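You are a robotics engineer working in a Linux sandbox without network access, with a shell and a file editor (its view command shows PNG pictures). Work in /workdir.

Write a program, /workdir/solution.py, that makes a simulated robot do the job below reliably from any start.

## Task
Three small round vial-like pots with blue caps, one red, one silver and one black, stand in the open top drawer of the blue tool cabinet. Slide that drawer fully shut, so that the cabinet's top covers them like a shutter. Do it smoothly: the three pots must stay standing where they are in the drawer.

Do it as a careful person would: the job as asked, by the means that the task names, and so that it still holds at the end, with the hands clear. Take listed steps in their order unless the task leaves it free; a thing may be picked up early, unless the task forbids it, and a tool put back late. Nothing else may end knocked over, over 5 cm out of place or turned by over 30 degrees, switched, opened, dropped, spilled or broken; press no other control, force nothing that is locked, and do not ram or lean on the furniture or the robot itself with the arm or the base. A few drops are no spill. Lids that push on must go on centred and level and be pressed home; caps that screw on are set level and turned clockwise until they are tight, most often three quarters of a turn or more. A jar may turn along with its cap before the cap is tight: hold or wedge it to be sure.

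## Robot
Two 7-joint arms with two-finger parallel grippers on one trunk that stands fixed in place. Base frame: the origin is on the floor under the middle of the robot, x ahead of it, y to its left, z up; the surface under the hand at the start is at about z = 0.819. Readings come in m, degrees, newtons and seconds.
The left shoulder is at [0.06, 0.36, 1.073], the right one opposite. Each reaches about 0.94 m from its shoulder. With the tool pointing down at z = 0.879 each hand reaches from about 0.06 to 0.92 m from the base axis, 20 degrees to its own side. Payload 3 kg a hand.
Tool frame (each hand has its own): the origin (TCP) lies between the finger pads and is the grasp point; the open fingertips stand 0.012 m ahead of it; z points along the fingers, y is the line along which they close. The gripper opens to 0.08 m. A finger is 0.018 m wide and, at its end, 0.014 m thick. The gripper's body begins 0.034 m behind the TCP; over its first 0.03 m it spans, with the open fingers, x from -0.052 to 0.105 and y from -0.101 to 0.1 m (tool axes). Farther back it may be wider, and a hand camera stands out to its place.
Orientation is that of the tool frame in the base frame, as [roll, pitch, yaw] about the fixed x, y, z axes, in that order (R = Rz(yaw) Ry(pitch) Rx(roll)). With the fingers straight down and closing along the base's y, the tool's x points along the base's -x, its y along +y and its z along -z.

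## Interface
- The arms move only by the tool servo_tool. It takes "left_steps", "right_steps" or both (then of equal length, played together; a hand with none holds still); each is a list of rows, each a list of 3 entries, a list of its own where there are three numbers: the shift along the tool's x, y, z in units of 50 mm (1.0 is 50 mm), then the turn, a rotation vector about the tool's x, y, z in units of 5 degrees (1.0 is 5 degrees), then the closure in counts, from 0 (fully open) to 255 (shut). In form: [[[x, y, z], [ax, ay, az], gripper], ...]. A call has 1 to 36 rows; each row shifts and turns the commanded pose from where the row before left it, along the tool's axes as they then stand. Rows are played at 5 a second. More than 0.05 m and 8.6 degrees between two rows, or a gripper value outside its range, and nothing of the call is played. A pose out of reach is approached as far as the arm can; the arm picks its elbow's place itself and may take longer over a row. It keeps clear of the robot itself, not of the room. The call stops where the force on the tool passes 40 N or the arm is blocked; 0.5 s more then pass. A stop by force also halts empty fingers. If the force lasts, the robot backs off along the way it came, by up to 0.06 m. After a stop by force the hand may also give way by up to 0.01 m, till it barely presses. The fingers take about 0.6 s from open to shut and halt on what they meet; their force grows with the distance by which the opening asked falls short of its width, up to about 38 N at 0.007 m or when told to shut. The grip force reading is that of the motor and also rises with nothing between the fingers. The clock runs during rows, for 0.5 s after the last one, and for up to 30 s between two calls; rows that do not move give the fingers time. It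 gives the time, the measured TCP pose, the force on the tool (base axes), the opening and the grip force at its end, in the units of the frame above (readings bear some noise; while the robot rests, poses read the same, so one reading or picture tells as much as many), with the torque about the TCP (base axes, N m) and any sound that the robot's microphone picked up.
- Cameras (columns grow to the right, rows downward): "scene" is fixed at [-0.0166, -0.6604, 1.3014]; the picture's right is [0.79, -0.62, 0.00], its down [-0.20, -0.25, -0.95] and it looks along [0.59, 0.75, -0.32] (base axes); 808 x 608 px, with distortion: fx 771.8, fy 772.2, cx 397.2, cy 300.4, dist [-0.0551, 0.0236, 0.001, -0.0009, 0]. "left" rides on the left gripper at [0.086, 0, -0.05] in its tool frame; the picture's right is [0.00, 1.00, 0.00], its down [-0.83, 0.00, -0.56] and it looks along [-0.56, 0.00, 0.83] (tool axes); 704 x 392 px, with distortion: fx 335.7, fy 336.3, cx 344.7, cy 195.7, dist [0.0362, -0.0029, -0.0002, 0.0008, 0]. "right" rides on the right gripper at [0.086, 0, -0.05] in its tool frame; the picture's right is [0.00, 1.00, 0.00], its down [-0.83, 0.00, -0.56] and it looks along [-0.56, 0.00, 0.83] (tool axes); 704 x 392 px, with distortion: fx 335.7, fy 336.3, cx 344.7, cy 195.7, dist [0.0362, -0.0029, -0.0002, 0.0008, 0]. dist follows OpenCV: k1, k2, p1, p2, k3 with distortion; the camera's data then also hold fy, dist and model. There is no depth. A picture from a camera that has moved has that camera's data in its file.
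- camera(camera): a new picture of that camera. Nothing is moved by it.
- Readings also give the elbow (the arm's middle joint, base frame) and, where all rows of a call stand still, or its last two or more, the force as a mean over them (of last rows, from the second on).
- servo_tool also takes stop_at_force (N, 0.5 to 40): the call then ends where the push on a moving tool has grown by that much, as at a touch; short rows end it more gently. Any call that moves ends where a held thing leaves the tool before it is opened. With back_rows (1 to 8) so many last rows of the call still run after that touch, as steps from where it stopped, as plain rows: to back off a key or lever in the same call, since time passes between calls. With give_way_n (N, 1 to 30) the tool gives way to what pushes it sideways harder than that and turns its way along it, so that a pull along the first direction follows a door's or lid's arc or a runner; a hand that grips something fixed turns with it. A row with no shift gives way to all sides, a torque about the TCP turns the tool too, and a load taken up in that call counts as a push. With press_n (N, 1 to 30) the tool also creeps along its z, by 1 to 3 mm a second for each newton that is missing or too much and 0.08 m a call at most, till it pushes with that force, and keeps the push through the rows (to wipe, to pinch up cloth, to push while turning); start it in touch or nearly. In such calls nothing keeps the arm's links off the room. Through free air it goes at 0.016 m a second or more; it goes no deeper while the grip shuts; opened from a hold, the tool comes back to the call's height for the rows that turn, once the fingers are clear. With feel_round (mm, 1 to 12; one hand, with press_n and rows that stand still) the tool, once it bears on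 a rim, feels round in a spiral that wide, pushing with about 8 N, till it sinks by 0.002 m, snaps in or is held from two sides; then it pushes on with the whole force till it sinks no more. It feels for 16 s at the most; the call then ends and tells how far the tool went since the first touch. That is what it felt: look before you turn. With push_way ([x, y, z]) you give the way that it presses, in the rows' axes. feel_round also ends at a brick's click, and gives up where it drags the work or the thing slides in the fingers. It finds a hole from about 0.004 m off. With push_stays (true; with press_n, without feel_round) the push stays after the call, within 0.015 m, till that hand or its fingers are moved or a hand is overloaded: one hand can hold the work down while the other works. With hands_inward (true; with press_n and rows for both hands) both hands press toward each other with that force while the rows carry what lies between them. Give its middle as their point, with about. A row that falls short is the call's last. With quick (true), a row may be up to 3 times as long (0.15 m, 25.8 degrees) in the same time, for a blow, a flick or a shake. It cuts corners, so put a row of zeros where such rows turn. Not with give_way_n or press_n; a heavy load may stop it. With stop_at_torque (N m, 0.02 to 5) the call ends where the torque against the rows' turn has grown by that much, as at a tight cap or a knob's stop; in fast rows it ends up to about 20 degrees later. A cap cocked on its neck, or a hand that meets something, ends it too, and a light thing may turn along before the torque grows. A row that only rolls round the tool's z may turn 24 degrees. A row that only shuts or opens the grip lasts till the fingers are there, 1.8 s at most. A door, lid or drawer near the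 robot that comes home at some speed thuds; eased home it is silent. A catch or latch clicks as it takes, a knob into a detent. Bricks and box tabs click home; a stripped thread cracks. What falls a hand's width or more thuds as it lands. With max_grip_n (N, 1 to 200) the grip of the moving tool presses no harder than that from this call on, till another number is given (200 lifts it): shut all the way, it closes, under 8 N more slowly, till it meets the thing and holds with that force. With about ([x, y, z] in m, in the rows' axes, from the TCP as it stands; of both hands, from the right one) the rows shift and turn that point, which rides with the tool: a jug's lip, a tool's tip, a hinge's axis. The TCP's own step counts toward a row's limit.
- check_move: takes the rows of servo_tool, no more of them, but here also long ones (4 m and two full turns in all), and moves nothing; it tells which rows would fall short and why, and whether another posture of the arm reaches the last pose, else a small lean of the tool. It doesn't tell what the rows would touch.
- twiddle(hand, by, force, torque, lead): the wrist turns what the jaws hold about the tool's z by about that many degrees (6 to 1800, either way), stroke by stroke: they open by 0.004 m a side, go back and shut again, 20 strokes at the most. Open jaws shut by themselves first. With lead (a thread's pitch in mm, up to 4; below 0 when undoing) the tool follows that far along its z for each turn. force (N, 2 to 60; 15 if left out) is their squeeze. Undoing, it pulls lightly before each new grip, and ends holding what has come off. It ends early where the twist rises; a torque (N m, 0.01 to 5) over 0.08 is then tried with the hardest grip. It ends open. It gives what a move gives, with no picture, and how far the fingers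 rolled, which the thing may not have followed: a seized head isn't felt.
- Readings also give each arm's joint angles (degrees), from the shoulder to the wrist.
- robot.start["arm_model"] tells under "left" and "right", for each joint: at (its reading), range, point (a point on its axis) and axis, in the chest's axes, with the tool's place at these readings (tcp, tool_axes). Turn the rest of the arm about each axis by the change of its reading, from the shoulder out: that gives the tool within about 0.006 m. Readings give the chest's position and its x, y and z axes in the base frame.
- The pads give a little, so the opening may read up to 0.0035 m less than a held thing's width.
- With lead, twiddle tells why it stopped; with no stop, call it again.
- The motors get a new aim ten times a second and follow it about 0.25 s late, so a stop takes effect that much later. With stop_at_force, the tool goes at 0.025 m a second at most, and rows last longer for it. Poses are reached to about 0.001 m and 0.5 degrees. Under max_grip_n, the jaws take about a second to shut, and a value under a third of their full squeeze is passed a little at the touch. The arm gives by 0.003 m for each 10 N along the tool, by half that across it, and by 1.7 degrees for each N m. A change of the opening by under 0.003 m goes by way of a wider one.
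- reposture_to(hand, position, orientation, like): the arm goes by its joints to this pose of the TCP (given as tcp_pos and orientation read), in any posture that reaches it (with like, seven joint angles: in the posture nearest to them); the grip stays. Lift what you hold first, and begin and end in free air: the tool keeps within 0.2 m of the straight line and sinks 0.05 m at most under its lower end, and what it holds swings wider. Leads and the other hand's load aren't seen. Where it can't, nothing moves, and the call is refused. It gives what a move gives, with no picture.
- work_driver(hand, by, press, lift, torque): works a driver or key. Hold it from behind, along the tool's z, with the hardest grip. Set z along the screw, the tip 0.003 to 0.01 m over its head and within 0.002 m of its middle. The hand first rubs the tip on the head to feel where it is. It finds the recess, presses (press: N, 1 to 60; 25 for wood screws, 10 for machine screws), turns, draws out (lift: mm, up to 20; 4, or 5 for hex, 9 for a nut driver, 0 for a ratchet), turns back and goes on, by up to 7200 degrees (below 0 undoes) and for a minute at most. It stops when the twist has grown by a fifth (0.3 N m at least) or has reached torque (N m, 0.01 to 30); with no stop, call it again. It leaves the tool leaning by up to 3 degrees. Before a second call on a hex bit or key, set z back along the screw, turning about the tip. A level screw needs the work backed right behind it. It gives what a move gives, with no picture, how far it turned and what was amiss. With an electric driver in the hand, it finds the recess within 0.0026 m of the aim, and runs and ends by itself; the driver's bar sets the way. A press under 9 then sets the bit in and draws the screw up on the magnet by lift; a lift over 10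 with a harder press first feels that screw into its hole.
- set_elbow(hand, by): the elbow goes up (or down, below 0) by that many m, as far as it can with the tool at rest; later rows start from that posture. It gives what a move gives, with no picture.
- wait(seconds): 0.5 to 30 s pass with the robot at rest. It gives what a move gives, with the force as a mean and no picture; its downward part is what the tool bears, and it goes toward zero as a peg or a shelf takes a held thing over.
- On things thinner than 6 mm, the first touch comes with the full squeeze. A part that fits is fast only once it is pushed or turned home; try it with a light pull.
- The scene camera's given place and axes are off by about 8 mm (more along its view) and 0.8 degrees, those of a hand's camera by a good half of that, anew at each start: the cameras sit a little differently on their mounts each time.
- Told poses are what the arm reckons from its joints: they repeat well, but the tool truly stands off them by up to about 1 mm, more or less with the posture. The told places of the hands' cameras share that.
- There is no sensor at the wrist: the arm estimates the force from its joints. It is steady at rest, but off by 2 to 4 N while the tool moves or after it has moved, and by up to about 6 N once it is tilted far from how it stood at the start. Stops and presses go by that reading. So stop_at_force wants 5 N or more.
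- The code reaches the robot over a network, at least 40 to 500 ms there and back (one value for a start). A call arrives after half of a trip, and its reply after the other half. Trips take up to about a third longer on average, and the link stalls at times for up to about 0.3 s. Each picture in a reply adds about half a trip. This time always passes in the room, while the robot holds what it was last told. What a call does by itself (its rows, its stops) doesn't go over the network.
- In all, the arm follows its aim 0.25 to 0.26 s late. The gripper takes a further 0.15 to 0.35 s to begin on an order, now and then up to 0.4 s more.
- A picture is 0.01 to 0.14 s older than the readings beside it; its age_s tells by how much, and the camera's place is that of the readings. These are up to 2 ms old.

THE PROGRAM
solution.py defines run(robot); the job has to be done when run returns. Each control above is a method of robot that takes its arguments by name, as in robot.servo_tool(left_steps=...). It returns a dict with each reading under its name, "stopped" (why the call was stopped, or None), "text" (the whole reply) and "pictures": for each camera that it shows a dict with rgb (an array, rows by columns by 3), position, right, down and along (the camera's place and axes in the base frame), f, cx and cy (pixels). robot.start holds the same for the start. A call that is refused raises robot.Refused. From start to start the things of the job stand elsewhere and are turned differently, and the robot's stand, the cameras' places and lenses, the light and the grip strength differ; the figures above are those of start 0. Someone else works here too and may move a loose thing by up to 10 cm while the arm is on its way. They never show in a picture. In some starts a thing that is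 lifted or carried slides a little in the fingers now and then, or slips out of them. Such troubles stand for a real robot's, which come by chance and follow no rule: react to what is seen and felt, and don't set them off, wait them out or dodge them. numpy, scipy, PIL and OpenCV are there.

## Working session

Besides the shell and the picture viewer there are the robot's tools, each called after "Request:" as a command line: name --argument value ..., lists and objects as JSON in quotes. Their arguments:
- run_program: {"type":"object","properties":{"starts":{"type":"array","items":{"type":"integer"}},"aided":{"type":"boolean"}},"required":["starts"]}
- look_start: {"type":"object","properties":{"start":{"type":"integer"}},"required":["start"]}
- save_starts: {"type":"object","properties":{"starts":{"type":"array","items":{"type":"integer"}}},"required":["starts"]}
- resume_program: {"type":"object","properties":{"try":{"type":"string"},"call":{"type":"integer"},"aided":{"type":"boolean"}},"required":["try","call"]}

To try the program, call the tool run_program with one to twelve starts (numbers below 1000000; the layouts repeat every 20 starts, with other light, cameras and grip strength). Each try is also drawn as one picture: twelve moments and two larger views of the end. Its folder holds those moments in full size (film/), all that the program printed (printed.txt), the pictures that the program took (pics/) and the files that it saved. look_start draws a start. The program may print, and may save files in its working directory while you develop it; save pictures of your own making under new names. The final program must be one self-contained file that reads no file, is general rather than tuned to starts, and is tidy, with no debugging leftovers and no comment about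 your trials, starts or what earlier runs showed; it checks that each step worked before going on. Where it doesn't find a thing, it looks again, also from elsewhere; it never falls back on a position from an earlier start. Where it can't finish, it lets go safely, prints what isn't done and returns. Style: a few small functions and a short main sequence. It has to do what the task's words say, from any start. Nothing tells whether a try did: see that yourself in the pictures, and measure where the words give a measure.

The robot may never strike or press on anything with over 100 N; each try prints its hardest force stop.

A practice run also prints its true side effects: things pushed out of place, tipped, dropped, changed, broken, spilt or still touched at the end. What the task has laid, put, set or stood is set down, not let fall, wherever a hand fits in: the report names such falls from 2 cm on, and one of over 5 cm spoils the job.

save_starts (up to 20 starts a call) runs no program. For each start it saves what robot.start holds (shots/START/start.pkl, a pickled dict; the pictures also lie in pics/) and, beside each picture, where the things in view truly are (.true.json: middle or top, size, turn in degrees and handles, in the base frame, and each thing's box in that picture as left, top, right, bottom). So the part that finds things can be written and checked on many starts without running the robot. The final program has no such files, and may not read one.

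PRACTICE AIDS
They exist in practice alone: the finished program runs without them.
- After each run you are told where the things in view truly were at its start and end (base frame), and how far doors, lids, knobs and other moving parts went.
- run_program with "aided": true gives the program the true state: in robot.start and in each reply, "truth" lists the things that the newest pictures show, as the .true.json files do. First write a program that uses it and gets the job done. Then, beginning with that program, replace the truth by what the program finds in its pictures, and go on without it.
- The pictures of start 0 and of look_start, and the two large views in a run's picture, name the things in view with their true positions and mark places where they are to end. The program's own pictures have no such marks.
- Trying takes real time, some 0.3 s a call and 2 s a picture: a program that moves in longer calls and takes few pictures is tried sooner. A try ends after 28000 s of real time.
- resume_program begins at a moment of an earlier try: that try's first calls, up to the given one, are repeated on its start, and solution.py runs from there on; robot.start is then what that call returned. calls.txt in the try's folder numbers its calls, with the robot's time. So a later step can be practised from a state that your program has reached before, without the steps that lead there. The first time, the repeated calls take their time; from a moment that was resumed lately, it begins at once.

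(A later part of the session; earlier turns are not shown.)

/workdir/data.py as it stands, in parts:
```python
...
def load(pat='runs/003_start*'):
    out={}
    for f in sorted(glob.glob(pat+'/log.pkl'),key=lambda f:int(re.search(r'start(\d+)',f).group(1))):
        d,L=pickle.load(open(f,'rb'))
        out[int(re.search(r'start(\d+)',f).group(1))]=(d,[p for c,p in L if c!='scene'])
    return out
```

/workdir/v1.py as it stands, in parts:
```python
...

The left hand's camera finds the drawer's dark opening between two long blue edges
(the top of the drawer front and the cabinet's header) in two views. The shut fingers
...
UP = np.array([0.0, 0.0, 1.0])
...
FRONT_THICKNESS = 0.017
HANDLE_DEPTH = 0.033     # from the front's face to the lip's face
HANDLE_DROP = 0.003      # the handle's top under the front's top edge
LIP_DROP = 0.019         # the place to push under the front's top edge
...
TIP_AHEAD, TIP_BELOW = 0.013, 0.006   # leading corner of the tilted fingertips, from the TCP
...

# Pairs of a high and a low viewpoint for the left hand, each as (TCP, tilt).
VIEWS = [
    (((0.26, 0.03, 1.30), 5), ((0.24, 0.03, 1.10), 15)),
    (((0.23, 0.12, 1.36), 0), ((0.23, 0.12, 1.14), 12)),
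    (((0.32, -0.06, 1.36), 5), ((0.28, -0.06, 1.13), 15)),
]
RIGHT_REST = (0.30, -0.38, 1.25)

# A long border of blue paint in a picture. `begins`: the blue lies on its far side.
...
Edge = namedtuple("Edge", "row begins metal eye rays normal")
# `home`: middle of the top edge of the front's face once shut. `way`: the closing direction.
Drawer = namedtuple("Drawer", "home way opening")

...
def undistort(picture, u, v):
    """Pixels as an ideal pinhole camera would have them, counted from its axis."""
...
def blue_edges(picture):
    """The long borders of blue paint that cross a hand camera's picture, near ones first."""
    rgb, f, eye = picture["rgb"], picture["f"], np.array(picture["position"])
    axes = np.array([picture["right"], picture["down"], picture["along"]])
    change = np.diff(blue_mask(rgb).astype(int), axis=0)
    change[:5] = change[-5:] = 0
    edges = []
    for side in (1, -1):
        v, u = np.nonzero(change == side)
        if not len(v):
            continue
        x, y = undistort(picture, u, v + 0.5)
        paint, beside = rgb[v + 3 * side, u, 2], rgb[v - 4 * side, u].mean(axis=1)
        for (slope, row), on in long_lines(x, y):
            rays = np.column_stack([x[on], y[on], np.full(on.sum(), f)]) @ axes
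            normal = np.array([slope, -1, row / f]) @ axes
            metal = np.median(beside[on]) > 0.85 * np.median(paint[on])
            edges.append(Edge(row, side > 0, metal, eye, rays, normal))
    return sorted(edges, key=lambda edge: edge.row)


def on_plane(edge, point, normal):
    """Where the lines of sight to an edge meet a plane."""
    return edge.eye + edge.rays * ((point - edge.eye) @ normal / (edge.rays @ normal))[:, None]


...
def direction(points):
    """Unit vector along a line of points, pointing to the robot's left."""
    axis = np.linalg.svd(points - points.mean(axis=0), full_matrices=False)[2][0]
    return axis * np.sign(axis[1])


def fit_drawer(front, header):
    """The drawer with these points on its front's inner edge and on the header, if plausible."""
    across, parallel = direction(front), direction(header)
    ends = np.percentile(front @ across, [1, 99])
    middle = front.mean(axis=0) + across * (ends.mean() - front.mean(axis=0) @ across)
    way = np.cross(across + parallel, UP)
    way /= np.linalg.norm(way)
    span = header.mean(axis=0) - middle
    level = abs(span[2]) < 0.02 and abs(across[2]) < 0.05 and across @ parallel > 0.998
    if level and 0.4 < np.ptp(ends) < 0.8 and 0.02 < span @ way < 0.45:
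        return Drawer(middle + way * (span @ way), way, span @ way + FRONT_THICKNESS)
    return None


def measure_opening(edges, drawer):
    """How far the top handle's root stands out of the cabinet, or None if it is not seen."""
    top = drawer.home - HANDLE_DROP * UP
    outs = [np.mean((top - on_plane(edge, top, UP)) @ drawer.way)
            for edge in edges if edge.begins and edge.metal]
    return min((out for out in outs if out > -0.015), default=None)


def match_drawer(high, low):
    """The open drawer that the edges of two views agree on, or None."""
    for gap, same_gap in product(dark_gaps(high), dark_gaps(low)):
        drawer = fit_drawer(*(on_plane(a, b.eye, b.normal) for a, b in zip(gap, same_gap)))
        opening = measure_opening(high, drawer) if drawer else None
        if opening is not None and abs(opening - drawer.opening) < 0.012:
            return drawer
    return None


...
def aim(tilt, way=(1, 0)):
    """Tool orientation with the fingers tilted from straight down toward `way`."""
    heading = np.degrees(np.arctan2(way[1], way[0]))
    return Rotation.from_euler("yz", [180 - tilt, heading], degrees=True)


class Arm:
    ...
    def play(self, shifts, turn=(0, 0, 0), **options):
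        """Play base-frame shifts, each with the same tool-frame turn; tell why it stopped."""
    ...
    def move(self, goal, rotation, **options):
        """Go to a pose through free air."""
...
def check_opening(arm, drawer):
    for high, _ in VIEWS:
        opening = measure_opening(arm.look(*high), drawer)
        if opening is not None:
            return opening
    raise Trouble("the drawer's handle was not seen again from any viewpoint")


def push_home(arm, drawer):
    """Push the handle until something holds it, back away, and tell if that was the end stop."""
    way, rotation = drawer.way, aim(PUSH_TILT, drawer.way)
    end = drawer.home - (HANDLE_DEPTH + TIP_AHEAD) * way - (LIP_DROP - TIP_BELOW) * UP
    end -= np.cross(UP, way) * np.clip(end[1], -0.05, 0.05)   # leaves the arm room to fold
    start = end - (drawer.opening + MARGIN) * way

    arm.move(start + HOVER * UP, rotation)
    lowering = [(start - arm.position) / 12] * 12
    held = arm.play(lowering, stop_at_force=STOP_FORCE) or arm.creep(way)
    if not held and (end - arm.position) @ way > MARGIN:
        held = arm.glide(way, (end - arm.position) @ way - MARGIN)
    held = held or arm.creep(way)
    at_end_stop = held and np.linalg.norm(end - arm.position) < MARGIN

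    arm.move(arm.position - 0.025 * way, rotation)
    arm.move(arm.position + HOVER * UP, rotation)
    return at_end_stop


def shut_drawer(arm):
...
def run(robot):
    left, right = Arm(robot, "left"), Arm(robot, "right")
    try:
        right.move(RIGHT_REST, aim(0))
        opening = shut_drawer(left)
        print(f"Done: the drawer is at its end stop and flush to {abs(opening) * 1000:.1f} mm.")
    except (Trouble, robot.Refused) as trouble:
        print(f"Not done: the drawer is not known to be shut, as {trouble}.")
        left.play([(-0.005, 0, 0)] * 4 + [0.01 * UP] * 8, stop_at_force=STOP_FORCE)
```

```bash
cd /workdir; cp v1.py solution.py; python3 -c "
import pickle,cv2,numpy as np
L=pickle.load(open('runs/006_start30/log.pkl','rb'))
ims=[p['rgb'][::-1,::-1,::-1] for p in L]; ims.append(ims[0]*0)
cv2.imwrite('view/a.png',np.vstack([np.hstack(ims[i:i+2]) for i in range(0,8,2)]))
ims=[pickle.load(open(f'shots/{i}/start.pkl','rb'))['pictures']['scene']['rgb'][:,:,::-1] for i in (5,10,18,14)]
cv2.imwrite('view/b.png',np.vstack([np.hstack(ims[:2]),np.hstack(ims[2:])]))
"
```

```text
(no output)
```

View /workdir/view/a.png

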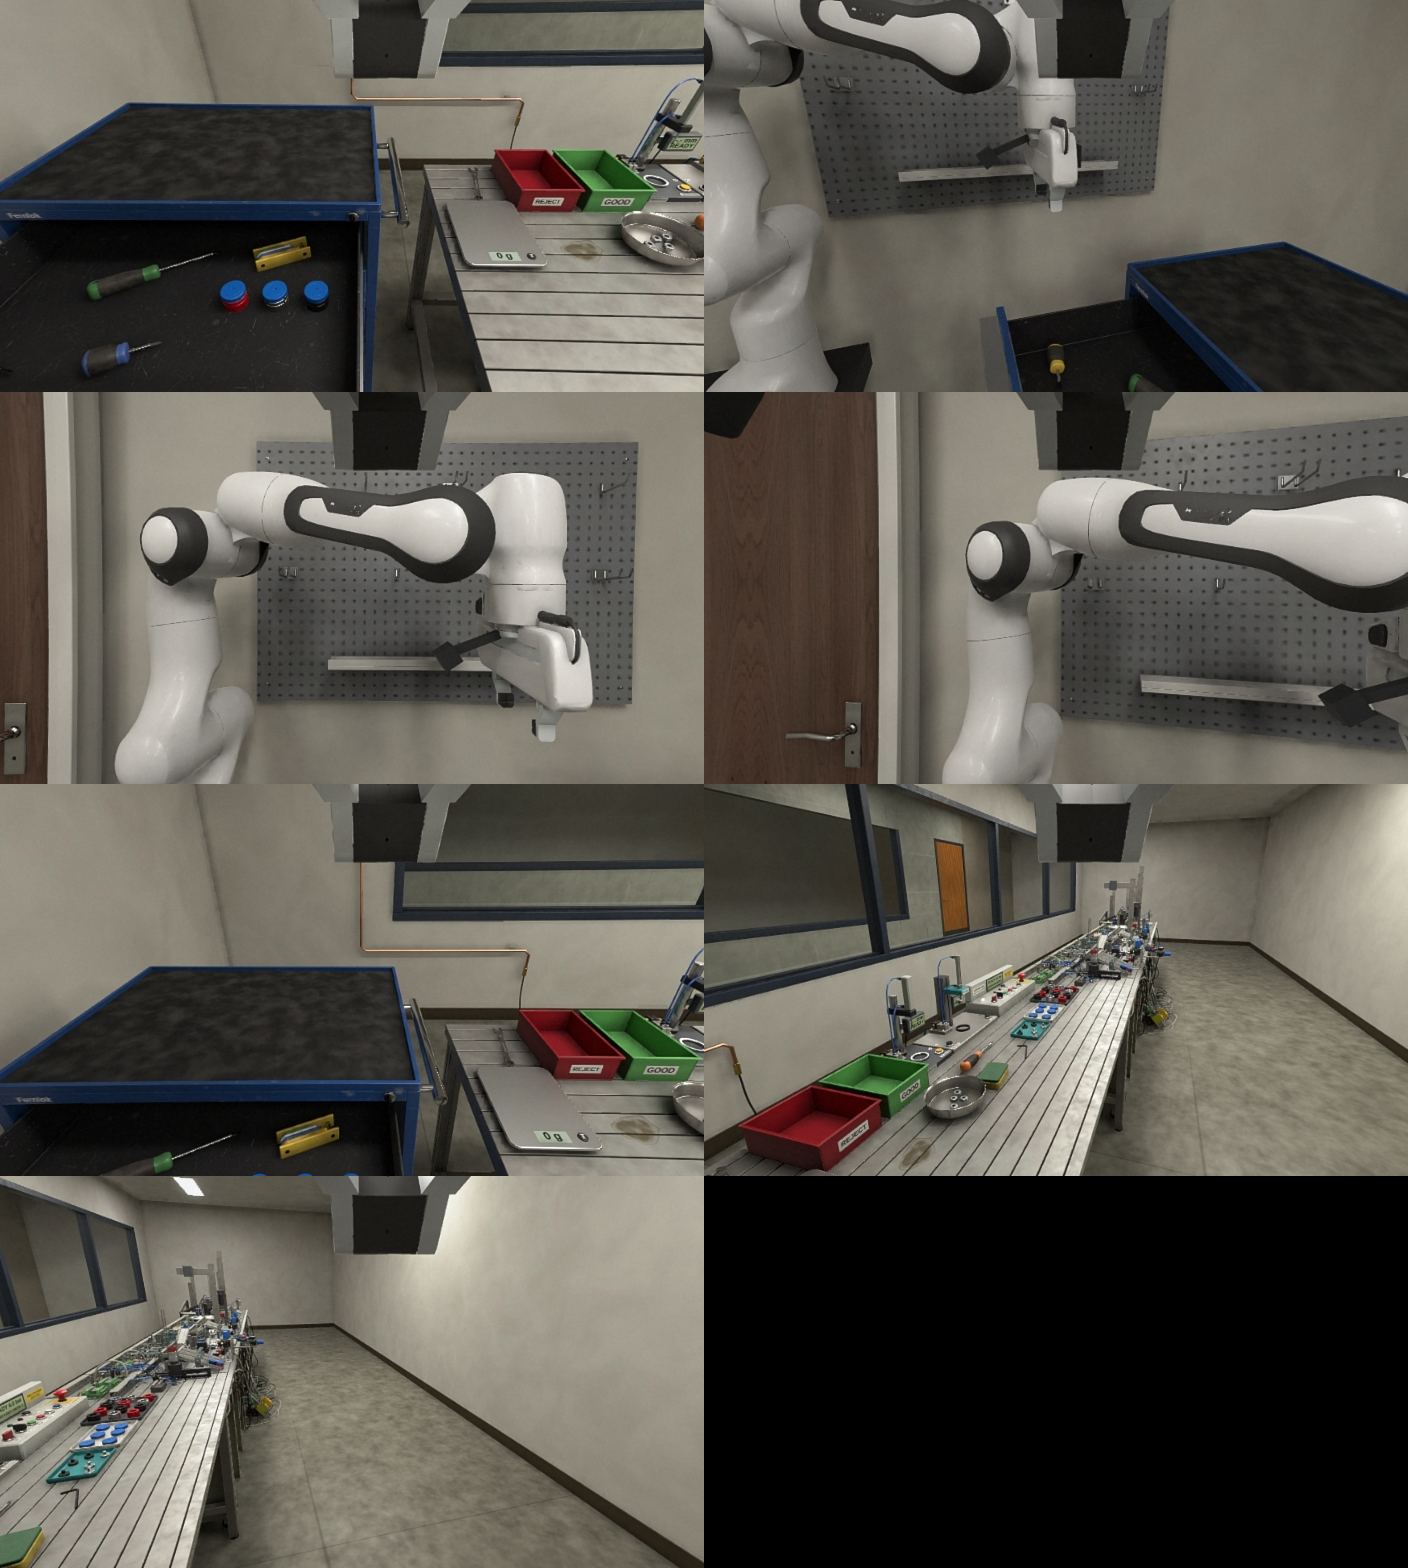

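View /workdir/view/b.png

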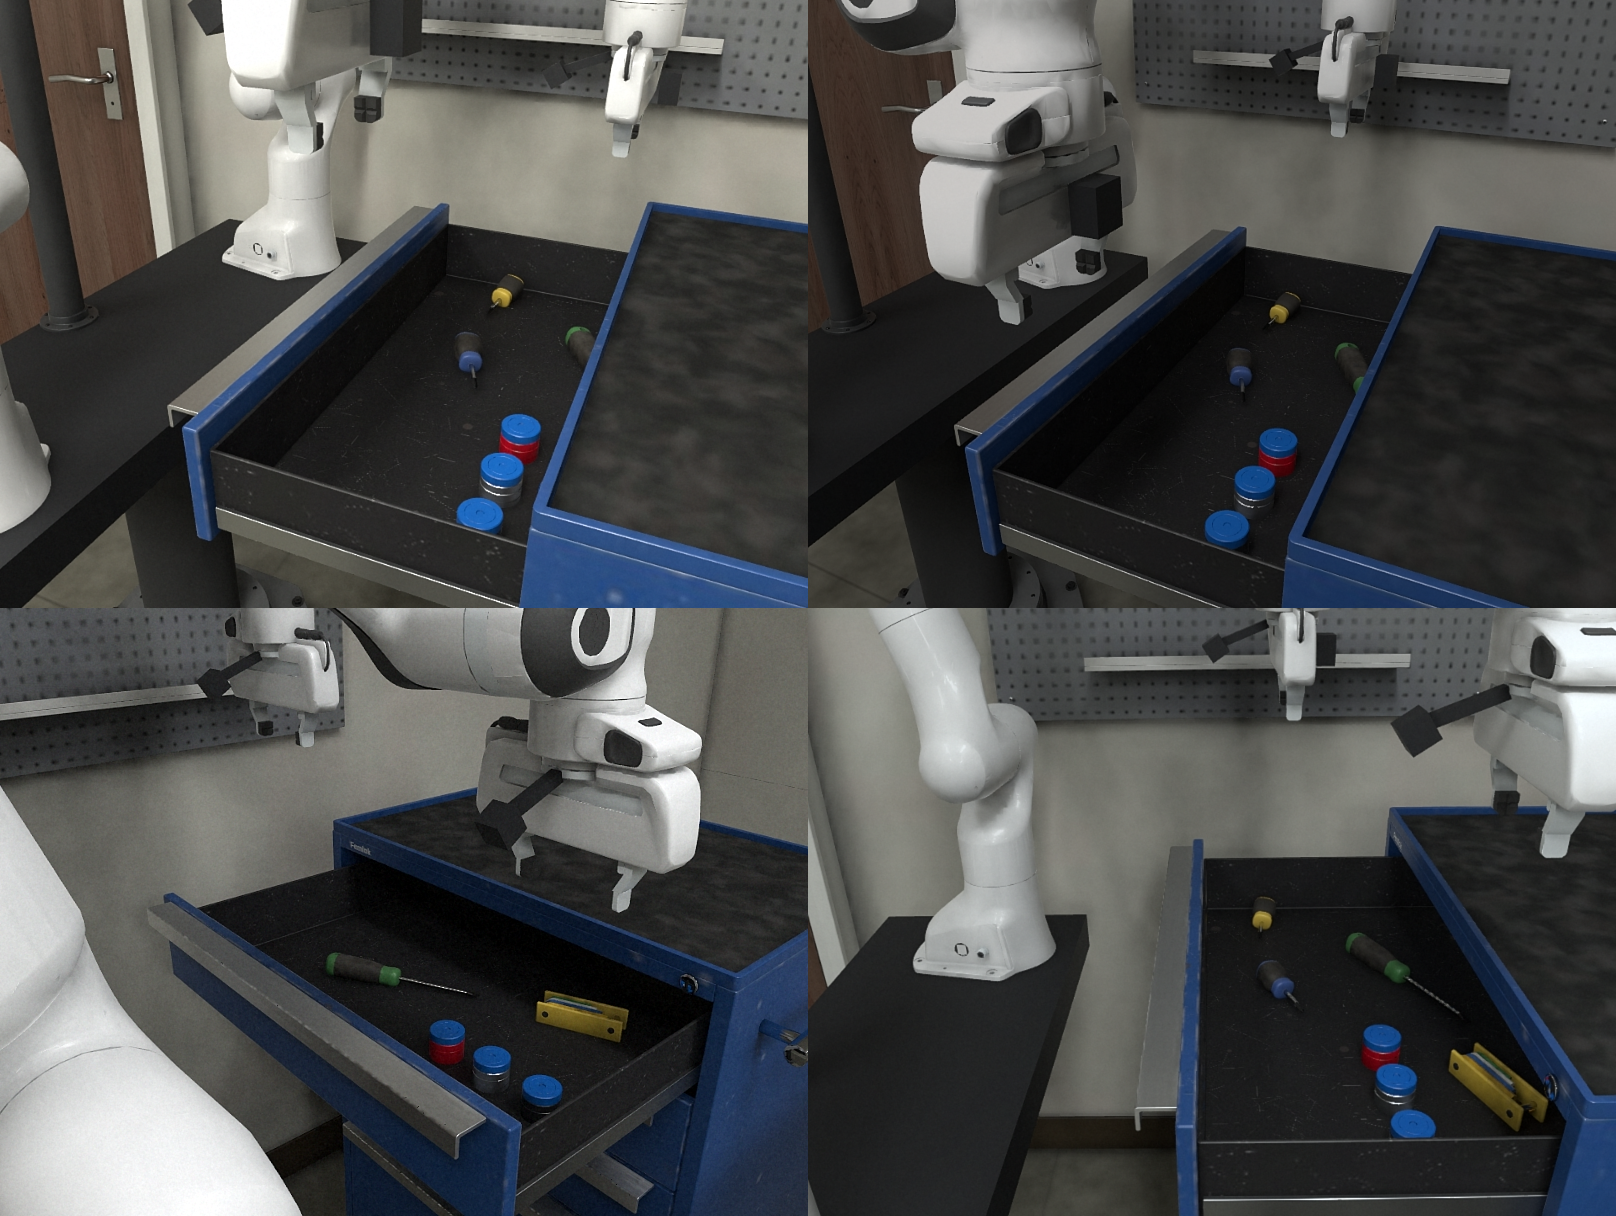

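```bash
cd /workdir; python3 - <<'E'
import pickle,numpy as np,v1 as S
L=pickle.load(open('runs/006_start30/log.pkl','rb'))
def ray(p,u,v):
    x,y=S.undistort(p,[703-u],[391-v]); d=np.array([x[0],y[0],p['f']])@np.array([p['right'],p['down'],p['along']]); return p['position'],d/np.linalg.norm(d)
def tri(*r):
    A=sum(np.eye(3)-np.outer(d,d) for o,d in r); return np.linalg.solve(A,sum((np.eye(3)-np.outer(d,d))@o for o,d in r)).round(3)
print('board corners',tri(ray(L[2],632,311),ray(L[1],450,193)),tri(ray(L[2],258,309),ray(L[1],126,218)))
s=open('v1.py').read()
def rep(a,b):
    global s
    assert s.count(a)==1,a
    s=s.replace(a,b)
rep("The left hand's camera","The right hand's camera")
rep('''# Pairs of a high and a low viewpoint for the left hand, each as (TCP, tilt).
VIEWS = [
    (((0.26, 0.03, 1.30), 5), ((0.24, 0.03, 1.10), 15)),
    (((0.23, 0.12, 1.36), 0), ((0.23, 0.12, 1.14), 12)),
    (((0.32, -0.06, 1.36), 5), ((0.28, -0.06, 1.13), 15)),
]
RIGHT_REST = (0.30, -0.38, 1.25)
''','''# The right arm works, since the left elbow is close to the wall.
LEFT_REST = (0.45, 0.27, 1.32)
# Pairs of a high and a low viewpoint, each as (TCP, tilt).
VIEWS = [
    (((0.26, 0.01, 1.30), 5), ((0.24, 0.01, 1.10), 15)),
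    (((0.22, -0.08, 1.36), 0), ((0.22, -0.08, 1.14), 12)),
    (((0.32, 0.03, 1.36), 5), ((0.29, 0.03, 1.13), 15)),
]
''')
rep('''# `home`: middle of the top edge of the front's face once shut. `way`: the closing direction.
Drawer = namedtuple("Drawer", "home way opening")''','''# `home`: middle of the header's lower edge, with which the shut front is flush.
# `way`: the closing direction. `top`: height of the front's top edge.
Drawer = namedtuple("Drawer", "home way top opening")''')
rep("return Drawer(middle + way * (span @ way), way, span @ way + FRONT_THICKNESS)","home = middle + way * (span @ way) + UP * span[2]\n        return Drawer(home, way, middle[2], span @ way + FRONT_THICKNESS)")
rep("HANDLE_DROP = 0.003      # the handle's top under the front's top edge","HANDLE_DROP = 0.003      # the handle's top under the header")
rep('''    top = drawer.home - HANDLE_DROP * UP
    outs = [np.mean((top - on_plane(edge, top, UP)) @ drawer.way)''','''    root = drawer.home - HANDLE_DROP * UP
    outs = [np.mean((root - on_plane(edge, root, UP)) @ drawer.way)''')
rep("< 0.012:","< 0.02:")
rep('''    end = drawer.home - (HANDLE_DEPTH + TIP_AHEAD) * way - (LIP_DROP - TIP_BELOW) * UP
''','''    end = drawer.home - (HANDLE_DEPTH + TIP_AHEAD) * way
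    end[2] = drawer.top - LIP_DROP + TIP_BELOW
''')
rep('''    for high, _ in VIEWS:
''','''    for high, (place, tilt) in VIEWS:
        arm.move(place, aim(tilt))
''')
rep("right.move(RIGHT_REST, aim(0))","left.move(LEFT_REST, aim(0))")
rep("shut_drawer(left)","shut_drawer(right)")
rep("left.play([(-0.005","right.play([(-0.005")
open('v2.py','w').write(s)
open('devlog.py','w').write('''
_run = run
def run(robot):
    import pickle
    log=[]
    class R:
        start=robot.start; Refused=robot.Refused
        def servo_tool(s, **k):
            h='left' if 'left_steps' in k else 'right'
            r = robot.servo_tool(**k)
            log.append((h,r['time_s'],r[h+'_tcp_pos'], r[h+'_elbow'], r[h+'_joint angles'], r[h+'_ft_force'], (r['stopped'] or '')[:70], r.get('heard')))
            return r
        def camera(s, **k):
            r=robot.camera(**k); pics.append(('right',r['pictures']['right'])); return r
    pics=[]
    log.append(('start',robot.start['left_tcp_pos'],robot.start['left_elbow']))
    try: _run(R())
    finally:
        open('moves.txt','w').write('\\n'.join(map(str,log))+'\\n'); pickle.dump((None,pics),open('log.pkl','wb'))
''')
E
cat v2.py devlog.py > solution.py
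```

```text
board corners [1.031 0.601 1.038] [0.12  0.542 1.062]
```

Request:
run_program --starts '[30,1,22,23,25,28,35,38]'

```text
start 30: the program ran to its end; ended at 55 s after 15 calls; force stops 0; side effects: none; picture: runs/007_start30/film.png
truly, at the start (base frame, m): top tool cabinet drawer middle [0.584, -0.05, 0.852], slid to 0.3 (shut 0.0, open 0.375); capped workpiece middle [0.674, -0.14, 0.831], turned -90.0 degrees; capped workpiece middle [0.674, -0.21, 0.831], turned -90.0 degrees; capped workpiece middle [0.674, -0.28, 0.831], turned -90.0 degrees; cap middle [0.674, -0.21, 0.847], turned -90.0 degrees; cap middle [0.674, -0.28, 0.847], turned -90.0 degrees; cap middle [0.674, -0.14, 0.847], turned -90.0 degrees; stubby screwdriver middle [0.564, 0.18, 0.835], turned -98.0 degrees; stubby screwdriver middle [0.579, -0.009, 0.835], turned -64.0 degrees; hex key set middle [0.778, -0.201, 0.833], turned -68.0 degrees; flat screwdriver middle [0.739, 0.017, 0.834], turned -59.0 degrees
truly, at the end (base frame, m): top tool cabinet drawer middle [0.884, -0.05, 0.852], slid to -0.0 (shut 0.0, open 0.375); capped workpiece middle [0.974, -0.14, 0.831], turned -90.0 degrees; capped workpiece middle [0.974, -0.21, 0.831], turned -90.0 degrees; capped workpiece middle [0.974, -0.28, 0.831], turned -90.0 degrees
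truly, parts that move: top tool cabinet drawer slides from 0 (shut) to 375 (open) mm: 300 at the start, -0 to 300 on the way, -0 at the end
Done: the drawer is at its end stop and flush to 2.3 mm.

start 1: the program ran to its end; ended at 53 s after 15 calls; force stops 0; side effects: none; picture: runs/007_start1/film.png
truly, at the start (base frame, m): top tool cabinet drawer middle [0.534, 0.0, 0.852], slid to 0.3 (shut 0.0, open 0.375); capped workpiece middle [0.591, -0.129, 0.831], turned -90.0 degrees; capped workpiece middle [0.591, -0.199, 0.831], turned -90.0 degrees; capped workpiece middle [0.591, -0.269, 0.831], turned -90.0 degrees; cap middle [0.591, -0.199, 0.847], turned -90.0 degrees; cap middle [0.591, -0.269, 0.847], turned -90.0 degrees; cap middle [0.591, -0.129, 0.847], turned -90.0 degrees; stubby screwdriver middle [0.481, 0.191, 0.835], turned -98.0 degrees; hex key set middle [0.728, -0.151, 0.833], turned -68.0 degrees; flat screwdriver middle [0.656, 0.028, 0.834], turned -59.0 degrees; stubby screwdriver middle [0.496, 0.001, 0.835], turned -64.0 degrees
truly, at the end (base frame, m): top tool cabinet drawer middle [0.834, 0.0, 0.852], slid to -0.0 (shut 0.0, open 0.375); capped workpiece middle [0.891, -0.129, 0.831], turned -90.0 degrees
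truly, parts that move: top tool cabinet drawer slides from 0 (shut) to 375 (open) mm: 300 at the start, -0 to 300 on the way, -0 at the end; second tool cabinet drawer slides from 0 (shut) to 375 (open) mm: 0 at the start, 0 to 0 on the way, 0 at the end
Done: the drawer is at its end stop and flush to 0.5 mm.

start 22: the program ran to its end; ended at 55 s after 15 calls; force stops 0; side effects: none; picture: runs/007_start22/film.png
truly, at the start (base frame, m): top tool cabinet drawer middle [0.484, 0.1, 0.852], slid to 0.3 (shut 0.0, open 0.375); capped workpiece middle [0.566, 0.01, 0.831], turned -90.0 degrees; capped workpiece middle [0.566, -0.06, 0.831], turned -90.0 degrees; capped workpiece middle [0.566, -0.13, 0.831], turned -90.0 degrees; cap middle [0.566, -0.06, 0.847], turned -90.0 degrees; cap middle [0.566, -0.13, 0.847], turned -90.0 degrees; cap middle [0.566, 0.01, 0.847], turned -90.0 degrees; stubby screwdriver middle [0.456, 0.33, 0.835], turned -98.0 degrees; hex key set middle [0.678, -0.051, 0.833], turned -68.0 degrees; stubby screwdriver middle [0.471, 0.141, 0.835], turned -64.0 degrees; flat screwdriver middle [0.631, 0.167, 0.834], turned -59.0 degrees
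truly, at the end (base frame, m): top tool cabinet drawer middle [0.784, 0.1, 0.852], slid to -0.0 (shut 0.0, open 0.375)
truly, parts that move: top tool cabinet drawer slides from 0 (shut) to 375 (open) mm: 300 at the start, -0 to 300 on the way, -0 at the end; second tool cabinet drawer slides from 0 (shut) to 375 (open) mm: 0 at the start, 0 to 0 on the way, 0 at the end; third tool cabinet drawer slides from 0 (shut) to 375 (open) mm: 0 at the start, 0 to 0 on the way, 0 at the end
Done: the drawer is at its end stop and flush to 6.0 mm.

start 23: the program ran to its end; ended at 54 s after 15 calls; force stops 0; side effects: none; picture: runs/007_start23/film.png
truly, at the start (base frame, m): top tool cabinet drawer middle [0.534, 0.1, 0.852], slid to 0.3 (shut 0.0, open 0.375); capped workpiece middle [0.64, 0.01, 0.831], turned -90.0 degrees; capped workpiece middle [0.64, -0.06, 0.831], turned -90.0 degrees; capped workpiece middle [0.64, -0.13, 0.831], turned -90.0 degrees; stubby screwdriver middle [0.53, 0.33, 0.835], turned -98.0 degrees; cap middle [0.64, -0.13, 0.847], turned -90.0 degrees; cap middle [0.64, -0.06, 0.847], turned -90.0 degrees; cap middle [0.64, 0.01, 0.847], turned -90.0 degrees; stubby screwdriver middle [0.545, 0.141, 0.835], turned -64.0 degrees; hex key set middle [0.728, -0.051, 0.833], turned -68.0 degrees; flat screwdriver middle [0.705, 0.167, 0.834], turned -59.0 degrees
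truly, at the end (base frame, m): top tool cabinet drawer middle [0.834, 0.1, 0.852], slid to -0.0 (shut 0.0, open 0.375); capped workpiece middle [0.94, 0.01, 0.831], turned -90.0 degrees; capped workpiece middle [0.94, -0.06, 0.831], turned -90.0 degrees
truly, parts that move: top tool cabinet drawer slides from 0 (shut) to 375 (open) mm: 300 at the start, -0 to 300 on the way, -0 at the end; second tool cabinet drawer slides from 0 (shut) to 375 (open) mm: 0 at the start, 0 to 0 on the way, 0 at the end; third tool cabinet drawer slides from 0 (shut) to 375 (open) mm: 0 at the start, 0 to 0 on the way, 0 at the end
Done: the drawer is at its end stop and flush to 1.8 mm.

start 25: the program ran to its end; ended at 50 s after 15 calls; force stops 0; side effects: none; picture: runs/007_start25/film.png
truly, at the start (base frame, m): top tool cabinet drawer middle [0.484, -0.05, 0.852], slid to 0.3 (shut 0.0, open 0.375); capped workpiece middle [0.599, -0.14, 0.831], turned -90.0 degrees; capped workpiece middle [0.599, -0.21, 0.831], turned -90.0 degrees; capped workpiece middle [0.599, -0.28, 0.831], turned -90.0 degrees; stubby screwdriver middle [0.489, 0.18, 0.835], turned -98.0 degrees; cap middle [0.599, -0.28, 0.847], turned -90.0 degrees; cap middle [0.599, -0.21, 0.847], turned -90.0 degrees; cap middle [0.599, -0.14, 0.847], turned -90.0 degrees; hex key set middle [0.678, -0.201, 0.833], turned -68.0 degrees; stubby screwdriver middle [0.504, -0.009, 0.835], turned -64.0 degrees; flat screwdriver middle [0.664, 0.017, 0.834], turned -59.0 degrees
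truly, at the end (base frame, m): top tool cabinet drawer middle [0.784, -0.05, 0.852], slid to -0.0 (shut 0.0, open 0.375); capped workpiece middle [0.899, -0.14, 0.831], turned -90.0 degrees
truly, parts that move: top tool cabinet drawer slides from 0 (shut) to 375 (open) mm: 300 at the start, -0 to 300 on the way, -0 at the end; second tool cabinet drawer slides from 0 (shut) to 375 (open) mm: 0 at the start, 0 to 0 on the way, 0 at the end; third tool cabinet drawer slides from 0 (shut) to 375 (open) mm: 0 at the start, 0 to 0 on the way, 0 at the end
Done: the drawer is at its end stop and flush to 3.6 mm.

start 28: the program ran to its end; ended at 56 s after 15 calls; force stops 0; side effects: none; picture: runs/007_start28/film.png
truly, at the start (base frame, m): top tool cabinet drawer middle [0.434, 0.05, 0.852], slid to 0.3 (shut 0.0, open 0.375); capped workpiece middle [0.56, -0.04, 0.831], turned -90.0 degrees; capped workpiece middle [0.56, -0.11, 0.831], turned -90.0 degrees; capped workpiece middle [0.56, -0.18, 0.831], turned -90.0 degrees; cap middle [0.56, -0.18, 0.847], turned -90.0 degrees; stubby screwdriver middle [0.45, 0.28, 0.835], turned -98.0 degrees; cap middle [0.56, -0.11, 0.847], turned -90.0 degrees; hex key set middle [0.628, -0.101, 0.833], turned -68.0 degrees; cap middle [0.56, -0.04, 0.847], turned -90.0 degrees; flat screwdriver middle [0.625, 0.117, 0.834], turned -59.0 degrees; stubby screwdriver middle [0.465, 0.091, 0.835], turned -64.0 degrees
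truly, at the end (base frame, m): top tool cabinet drawer middle [0.734, 0.05, 0.852], slid to -0.0 (shut 0.0, open 0.375)
truly, parts that move: top tool cabinet drawer slides from 0 (shut) to 375 (open) mm: 300 at the start, -0 to 300 on the way, -0 at the end; second tool cabinet drawer slides from 0 (shut) to 375 (open) mm: 0 at the start, 0 to 0 on the way, 0 at the end; third tool cabinet drawer slides from 0 (shut) to 375 (open) mm: 0 at the start, 0 to 0 on the way, 0 at the end
Done: the drawer is at its end stop and flush to 2.4 mm.

start 35: the program ran to its end; ended at 56 s after 15 calls; force stops 0; side effects: none; picture: runs/007_start35/film.png
truly, at the start (base frame, m): top tool cabinet drawer middle [0.584, -0.05, 0.852], slid to 0.3 (shut 0.0, open 0.375); capped workpiece middle [0.607, -0.14, 0.831], turned -90.0 degrees; capped workpiece middle [0.607, -0.21, 0.831], turned -90.0 degrees; capped workpiece middle [0.607, -0.28, 0.831], turned -90.0 degrees; cap middle [0.607, -0.28, 0.847], turned -90.0 degrees; cap middle [0.607, -0.21, 0.847], turned -90.0 degrees; stubby screwdriver middle [0.497, 0.18, 0.835], turned -98.0 degrees; cap middle [0.607, -0.14, 0.847], turned -90.0 degrees; stubby screwdriver middle [0.513, -0.01, 0.835], turned -66.0 degrees; flat screwdriver middle [0.672, 0.017, 0.834], turned -59.0 degrees; hex key set middle [0.778, -0.201, 0.833], turned -68.0 degrees
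truly, at the end (base frame, m): top tool cabinet drawer middle [0.884, -0.05, 0.852], slid to -0.0 (shut 0.0, open 0.375); capped workpiece middle [0.907, -0.14, 0.831], turned -90.0 degrees; capped workpiece middle [0.907, -0.21, 0.831], turned -90.0 degrees; capped workpiece middle [0.907, -0.28, 0.831], turned -90.0 degrees
truly, parts that move: top tool cabinet drawer slides from 0 (shut) to 375 (open) mm: 300 at the start, -0 to 300 on the way, -0 at the end; second tool cabinet drawer slides from 0 (shut) to 375 (open) mm: 0 at the start, 0 to 0 on the way, 0 at the end; third tool cabinet drawer slides from 0 (shut) to 375 (open) mm: 0 at the start, 0 to 0 on the way, 0 at the end
Done: the drawer is at its end stop and flush to 2.8 mm.

start 38: the program ran to its end; ended at 52 s after 15 calls; force stops 0; side effects: none; picture: runs/007_start38/film.png
truly, at the start (base frame, m): top tool cabinet drawer middle [0.484, -0.05, 0.852], slid to 0.3 (shut 0.0, open 0.375); capped workpiece middle [0.509, -0.14, 0.831], turned -90.0 degrees; capped workpiece middle [0.509, -0.21, 0.831], turned -90.0 degrees; capped workpiece middle [0.509, -0.28, 0.831], turned -90.0 degrees; cap middle [0.509, -0.28, 0.847], turned -90.0 degrees; cap middle [0.509, -0.21, 0.847], turned -90.0 degrees; cap middle [0.509, -0.14, 0.847], turned -90.0 degrees; flat screwdriver middle [0.574, 0.017, 0.834], turned -59.0 degrees; hex key set middle [0.678, -0.201, 0.833], turned -68.0 degrees; stubby screwdriver middle [0.414, -0.009, 0.835], turned -64.0 degrees
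truly, at the end (base frame, m): top tool cabinet drawer middle [0.784, -0.05, 0.852], slid to -0.0 (shut 0.0, open 0.375); capped workpiece middle [0.809, -0.14, 0.831], turned -90.0 degrees
truly, parts that move: top tool cabinet drawer slides from 0 (shut) to 375 (open) mm: 300 at the start, -0 to 300 on the way, -0 at the end; second tool cabinet drawer slides from 0 (shut) to 375 (open) mm: 0 at the start, 0 to 0 on the way, 0 at the end; third tool cabinet drawer slides from 0 (shut) to 375 (open) mm: 0 at the start, 0 to 0 on the way, 0 at the end
Done: the drawer is at its end stop and flush to 4.8 mm.
```

```bash
cd /workdir; cat runs/007_start30/moves.txt; cat runs/007_start23/moves.txt; for s in 1 22 25 28 35 38; do sed -n '1,2p;9p;13p' runs/007_start$s/moves.txt; done
cat > t5.py <<'E'
import numpy as np,data,sys,importlib
S=importlib.import_module(sys.argv[1])
np.set_printoptions(precision=4,suppress=True,linewidth=200)
for s,(d,L) in data.load(sys.argv[2]).items():
    A,B,C=[S.blue_edges(p) for p in L[:3]]
    dr=S.match_drawer(A,B)
    print(s,dr.home,round(dr.top,4),dr.way,round(dr.opening,4),round(S.measure_opening(A,dr),4),round(S.measure_opening(C,dr),4))
E
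python3 t5.py v2 'runs/007_*'
python3 -c "
import cv2,numpy as np,data
D=data.load('runs/007_*')
ims=[cv2.putText(L[k]['rgb'][::-1,::-1,::-1].copy(),str(s),(5,20),0,0.7,(0,255,255),2) for s,(d,L) in D.items() for k in (0,2) if s in (22,30,38,1)]
cv2.imwrite(f'view/a.png',np.vstack([np.hstack(ims[i:i+2]) for i in range(0,8,2)]))
"
```

```text
('start', [0.5467, 0.1786, 1.1813], [0.0959, 0.3429, 1.3971])
('left', 2.5, [0.45, 0.2699, 1.3198], [0.0039, 0.3711, 1.3949], [12.1, -24.7, 0.7, 107.1, 0.1, 97.7, 12.7], [1.5, 0.3, 0.9], '', None)
('right', 6.7, [0.2608, 0.0088, 1.3004], [-0.046, -0.351, 1.3821], [19.1, -30.1, 31.4, 110.0, 11.6, 92.9, 48.4], [1.6, -0.9, -0.3], '', None)
('right', 10.0, [0.2398, 0.0097, 1.1001], [-0.1001, -0.368, 1.3579], [22.8, -38.9, 41.6, 144.8, 13.8, 58.6, 52.8], [-0.8, -2.1, 1.5], '', None)
('right', 13.2, [0.395, -0.0082, 1.0094], [-0.011, -0.279, 1.381], [-7.8, -22.5, 58.9, 149.2, -9.8, 24.3, 60.8], [1.2, -1.7, 0.3], '', None)
('right', 17.5, [0.3959, -0.0083, 0.9194], [0.032, -0.2239, 1.3691], [-41.8, -20.0, 92.4, 150.9, -21.0, 10.7, 74.2], [0.9, -1.0, 0.1], '', None)
('right', 25.5, [0.4316, -0.0083, 0.9196], [0.0581, -0.2151, 1.3651], [-55.5, -19.4, 102.0, 146.9, -20.7, 10.1, 70.4], [-4.7, -3.4, -2.6], '', None)
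('right', 38.8, [0.6934, -0.0093, 0.9209], [0.2259, -0.1781, 1.2869], [-122.9, -35.9, 150.6, 105.8, -0.8, 17.5, 37.0], [-4.9, -0.2, -1.3], '', None)
('right', 44.0, [0.7122, -0.0108, 0.9229], [0.234, -0.1721, 1.2759], [-123.5, -38.4, 149.9, 101.8, 3.5, 19.3, 33.1], [-0.5, -0.1, -1.0], 'stopped in row 22 (right hand): the force on the tool changed by as mu', 'click')
('right', 45.2, [0.6878, -0.011, 0.9218], [0.2159, -0.17, 1.287], [-118.9, -36.1, 146.8, 107.8, 2.6, 15.6, 35.4], [0.3, -1.3, 0.4], '', None)
('right', 47.0, [0.6881, -0.0114, 1.0121], [0.194, -0.1981, 1.3229], [-115.9, -27.5, 143.1, 105.8, -0.6, 26.2, 35.3], [0.7, -1.4, -1.8], '', None)
('right', 51.8, [0.2397, 0.0082, 1.1017], [0.132, -0.4619, 1.3751], [-74.7, 33.8, 148.6, 143.0, -34.4, 67.4, 91.2], [1.4, -1.2, -0.3], '', None)
('right', 54.4, [0.2598, 0.0104, 1.2996], [0.1431, -0.438, 1.3789], [-67.2, 31.0, 146.0, 109.1, -21.7, 96.4, 80.1], [-0.3, -0.4, -1.1], '', None)
('start', [0.4861, 0.3874, 1.1371], [0.009, 0.364, 1.3949])
('left', 2.6, [0.4496, 0.2698, 1.3199], [-0.0001, 0.355, 1.394], [4.2, -25.0, 6.3, 107.2, 2.7, 97.7, 10.2], [-1.1, -0.1, 0.4], '', None)
('right', 6.3, [0.2598, 0.0096, 1.3], [-0.02, -0.3749, 1.3891], [33.3, -26.9, 22.2, 110.4, 5.8, 91.6, 53.9], [1.0, -1.2, 1.1], '', None)
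('right', 9.4, [0.2392, 0.0092, 1.1006], [-0.0571, -0.3928, 1.3761], [35.9, -33.3, 30.3, 144.9, 3.4, 58.0, 61.1], [-0.7, -1.8, 1.2], '', None)
('right', 12.0, [0.3473, 0.0444, 1.006], [0.032, -0.3031, 1.393], [10.8, -12.8, 48.0, 144.1, -30.8, 32.5, 83.9], [0.7, -2.2, 1.6], '', None)
('right', 16.3, [0.3497, 0.0431, 0.9147], [0.139, -0.288, 1.382], [4.9, 6.2, 52.1, 142.2, -64.4, 33.0, 111.6], [0.4, -1.9, 1.5], '', None)
('right', 24.2, [0.3851, 0.043, 0.9146], [0.163, -0.29, 1.3751], [4.0, 9.9, 49.3, 138.7, -67.1, 33.4, 109.3], [-6.2, -3.8, 1.1], '', None)
('right', 37.2, [0.6461, 0.0428, 0.9152], [0.3029, -0.2971, 1.2819], [3.0, 38.0, 37.6, 102.2, -69.5, 38.7, 83.7], [-4.6, -2.0, 0.1], '', None)
('right', 41.8, [0.6623, 0.0421, 0.9169], [0.3112, -0.299, 1.2729], [2.3, 40.1, 38.6, 99.2, -69.9, 39.9, 82.0], [-0.1, -1.6, 1.4], 'stopped in row 20 (right hand): the force on the tool changed by as mu', 'click')
('right', 43.1, [0.6382, 0.042, 0.9167], [0.3, -0.299, 1.2859], [2.2, 37.1, 38.7, 103.8, -70.5, 38.8, 85.1], [1.9, -1.6, 0.7], '', None)
('right', 44.8, [0.6378, 0.0417, 1.0063], [0.266, -0.3088, 1.321], [-1.8, 28.8, 44.2, 104.0, -58.7, 43.1, 75.3], [1.0, -1.6, 0.7], '', None)
('right', 49.9, [0.2408, 0.0082, 1.0987], [-0.111, -0.361, 1.3511], [19.9, -40.7, 43.9, 145.0, 16.7, 59.1, 50.0], [0.0, -2.3, 0.8], '', None)
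('right', 53.4, [0.2589, 0.0107, 1.3006], [-0.0531, -0.3448, 1.379], [16.2, -31.1, 33.5, 109.9, 12.7, 93.0, 47.6], [-1.2, -1.3, 0.8], '', None)
('start', [0.5441, 0.2767, 1.1523], [0.0709, 0.3521, 1.3991])
('left', 2.4, [0.4498, 0.2696, 1.3199], [0.0009, 0.358, 1.3939], [5.4, -24.9, 5.3, 107.2, 2.5, 97.7, 10.6], [-0.4, 0.8, 0.5], '', None)
('right', 43.0, [0.6623, -0.0009, 0.9168], [0.2111, -0.178, 1.2979], [-119.3, -33.3, 149.3, 111.0, -5.6, 15.6, 42.6], [0.4, -1.3, 1.4], 'stopped in row 22 (right hand): the force on the tool changed by as mu', 'click')
('right', 53.1, [0.2607, 0.0104, 1.2997], [0.141, -0.438, 1.3801], [-68.2, 30.8, 146.4, 109.2, -21.2, 96.1, 79.4], [1.3, -0.3, -0.7], '', None)
('start', [0.5312, 0.4486, 1.144], [0.0608, 0.3637, 1.3999])
('left', 3.1, [0.45, 0.2699, 1.32], [-0.0019, 0.3451, 1.3932], [-0.8, -25.4, 9.9, 107.2, 4.2, 97.7, 8.9], [-1.2, 0.5, 1.8], '', None)
('right', 44.3, [0.6122, 0.0449, 0.9223], [0.3039, -0.3231, 1.2871], [-6.1, 38.7, 50.1, 107.4, -76.2, 44.3, 88.6], [0.6, 1.6, -0.6], 'stopped in row 30 (right hand): the force on the tool changed by as mu', 'click')
('right', 54.1, [0.2604, 0.0097, 1.3001], [0.17, -0.441, 1.3699], [-58.5, 34.6, 141.3, 108.8, -26.0, 98.4, 84.0], [0.5, 2.3, -1.1], '', None)
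('start', [0.5426, 0.2083, 1.1172], [0.089, 0.346, 1.3979])
('left', 2.8, [0.4503, 0.2704, 1.3195], [0.0021, 0.367, 1.3938], [10.2, -24.9, 2.0, 107.3, 0.8, 97.4, 12.1], [0.1, 2.4, 1.2], '', None)
('right', 41.1, [0.6113, -0.0065, 0.9198], [0.169, -0.173, 1.3172], [-105.7, -29.5, 139.0, 121.2, -0.2, 12.5, 40.9], [-3.1, 4.3, -0.5], 'stopped in row 21 (right hand): the force on the tool changed by as mu', 'click')
('right', 50.0, [0.2601, 0.011, 1.3004], [0.1501, -0.439, 1.3771], [-64.7, 31.9, 144.5, 108.9, -22.9, 96.8, 81.1], [-0.7, 1.5, -0.9], '', None)
('start', [0.5577, 0.3821, 1.1495], [0.08, 0.3611, 1.399])
('left', 3.0, [0.4493, 0.2704, 1.3201], [-0.001, 0.3509, 1.394], [2.2, -25.2, 7.7, 107.3, 3.3, 97.7, 9.7], [0.8, 1.2, 0.2], '', None)
('right', 44.5, [0.5624, -0.0003, 0.9171], [0.1429, -0.1801, 1.333], [-97.2, -25.7, 133.9, 128.3, -8.9, 11.4, 52.1], [-0.7, 0.2, -1.0], 'stopped in row 17 (right hand): the force on the tool changed by as mu', 'click')
('right', 54.6, [0.2597, 0.0106, 1.3003], [0.162, -0.4391, 1.3731], [-60.6, 33.3, 142.5, 108.6, -25.0, 98.0, 83.0], [-0.8, -0.5, -1.6], '', None)
('start', [0.5586, 0.124, 1.1372], [0.127, 0.3281, 1.3911])
('left', 3.1, [0.4509, 0.2702, 1.3201], [0.005, 0.3779, 1.3951], [15.3, -24.7, -1.7, 107.2, -0.7, 97.5, 13.6], [-1.0, 0.0, -2.7], '', None)
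('right', 44.5, [0.7125, 0.001, 0.917], [0.234, -0.1631, 1.268], [-122.1, -40.5, 148.9, 99.9, 5.6, 19.9, 32.8], [-0.2, -1.6, 0.3], 'stopped in row 22 (right hand): the force on the tool changed by as mu', 'click')
('right', 55.1, [0.2603, 0.0109, 1.2998], [0.143, -0.4379, 1.3791], [-67.1, 31.1, 145.8, 109.0, -21.7, 96.3, 79.6], [-1.1, -0.4, -0.1], '', None)
('start', [0.5843, 0.1605, 1.0916], [0.145, 0.3291, 1.3871])
('left', 3.2, [0.4509, 0.2696, 1.3201], [0.0039, 0.3679, 1.3948], [10.5, -24.6, 1.8, 107.0, 0.8, 97.7, 12.1], [2.0, -1.7, -0.9], '', None)
('right', 42.9, [0.6124, -0.0024, 0.9228], [0.1629, -0.1651, 1.3141], [-103.0, -30.8, 136.8, 120.3, 4.2, 13.6, 38.8], [0.2, -0.9, 1.0], 'stopped in row 22 (right hand): the force on the tool changed by as mu', 'click')
('right', 51.8, [0.2598, 0.0104, 1.2998], [0.1632, -0.4389, 1.373], [-60.5, 33.4, 142.3, 108.7, -24.7, 98.0, 82.6], [-1.2, 0.8, 2.3], '', None)
1 [0.7092 0.002  0.9284] 0.9275 [ 1.      0.0014 -0.    ] 0.3007 0.2988 -0.0005
22 [0.6524 0.0953 0.9373] 0.9335 [ 1.     -0.0024  0.    ] 0.3003 0.3004 -0.006
23 [0.7109 0.0933 0.9307] 0.9286 [ 1.     -0.0007  0.    ] 0.2985 0.2979 -0.0018
25 [ 0.6594 -0.0567  0.9386] 0.9317 [ 1.      0.0059 -0.    ] 0.2987 0.2996 -0.0036
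28 [0.614  0.0496 0.9299] 0.9273 [ 1.     -0.0074  0.    ] 0.299 0.2974 -0.0024
30 [ 0.7576 -0.0609  0.9368] 0.9328 [ 1.     -0.0055  0.    ] 0.2982 0.2992 -0.0023
35 [ 0.7579 -0.0499  0.9307] 0.9285 [ 1.     -0.0034  0.    ] 0.2968 0.2967 -0.0028
38 [ 0.6593 -0.052   0.9369] 0.9326 [ 1.     -0.0076  0.    ] 0.2995 0.2993 -0.0048
```

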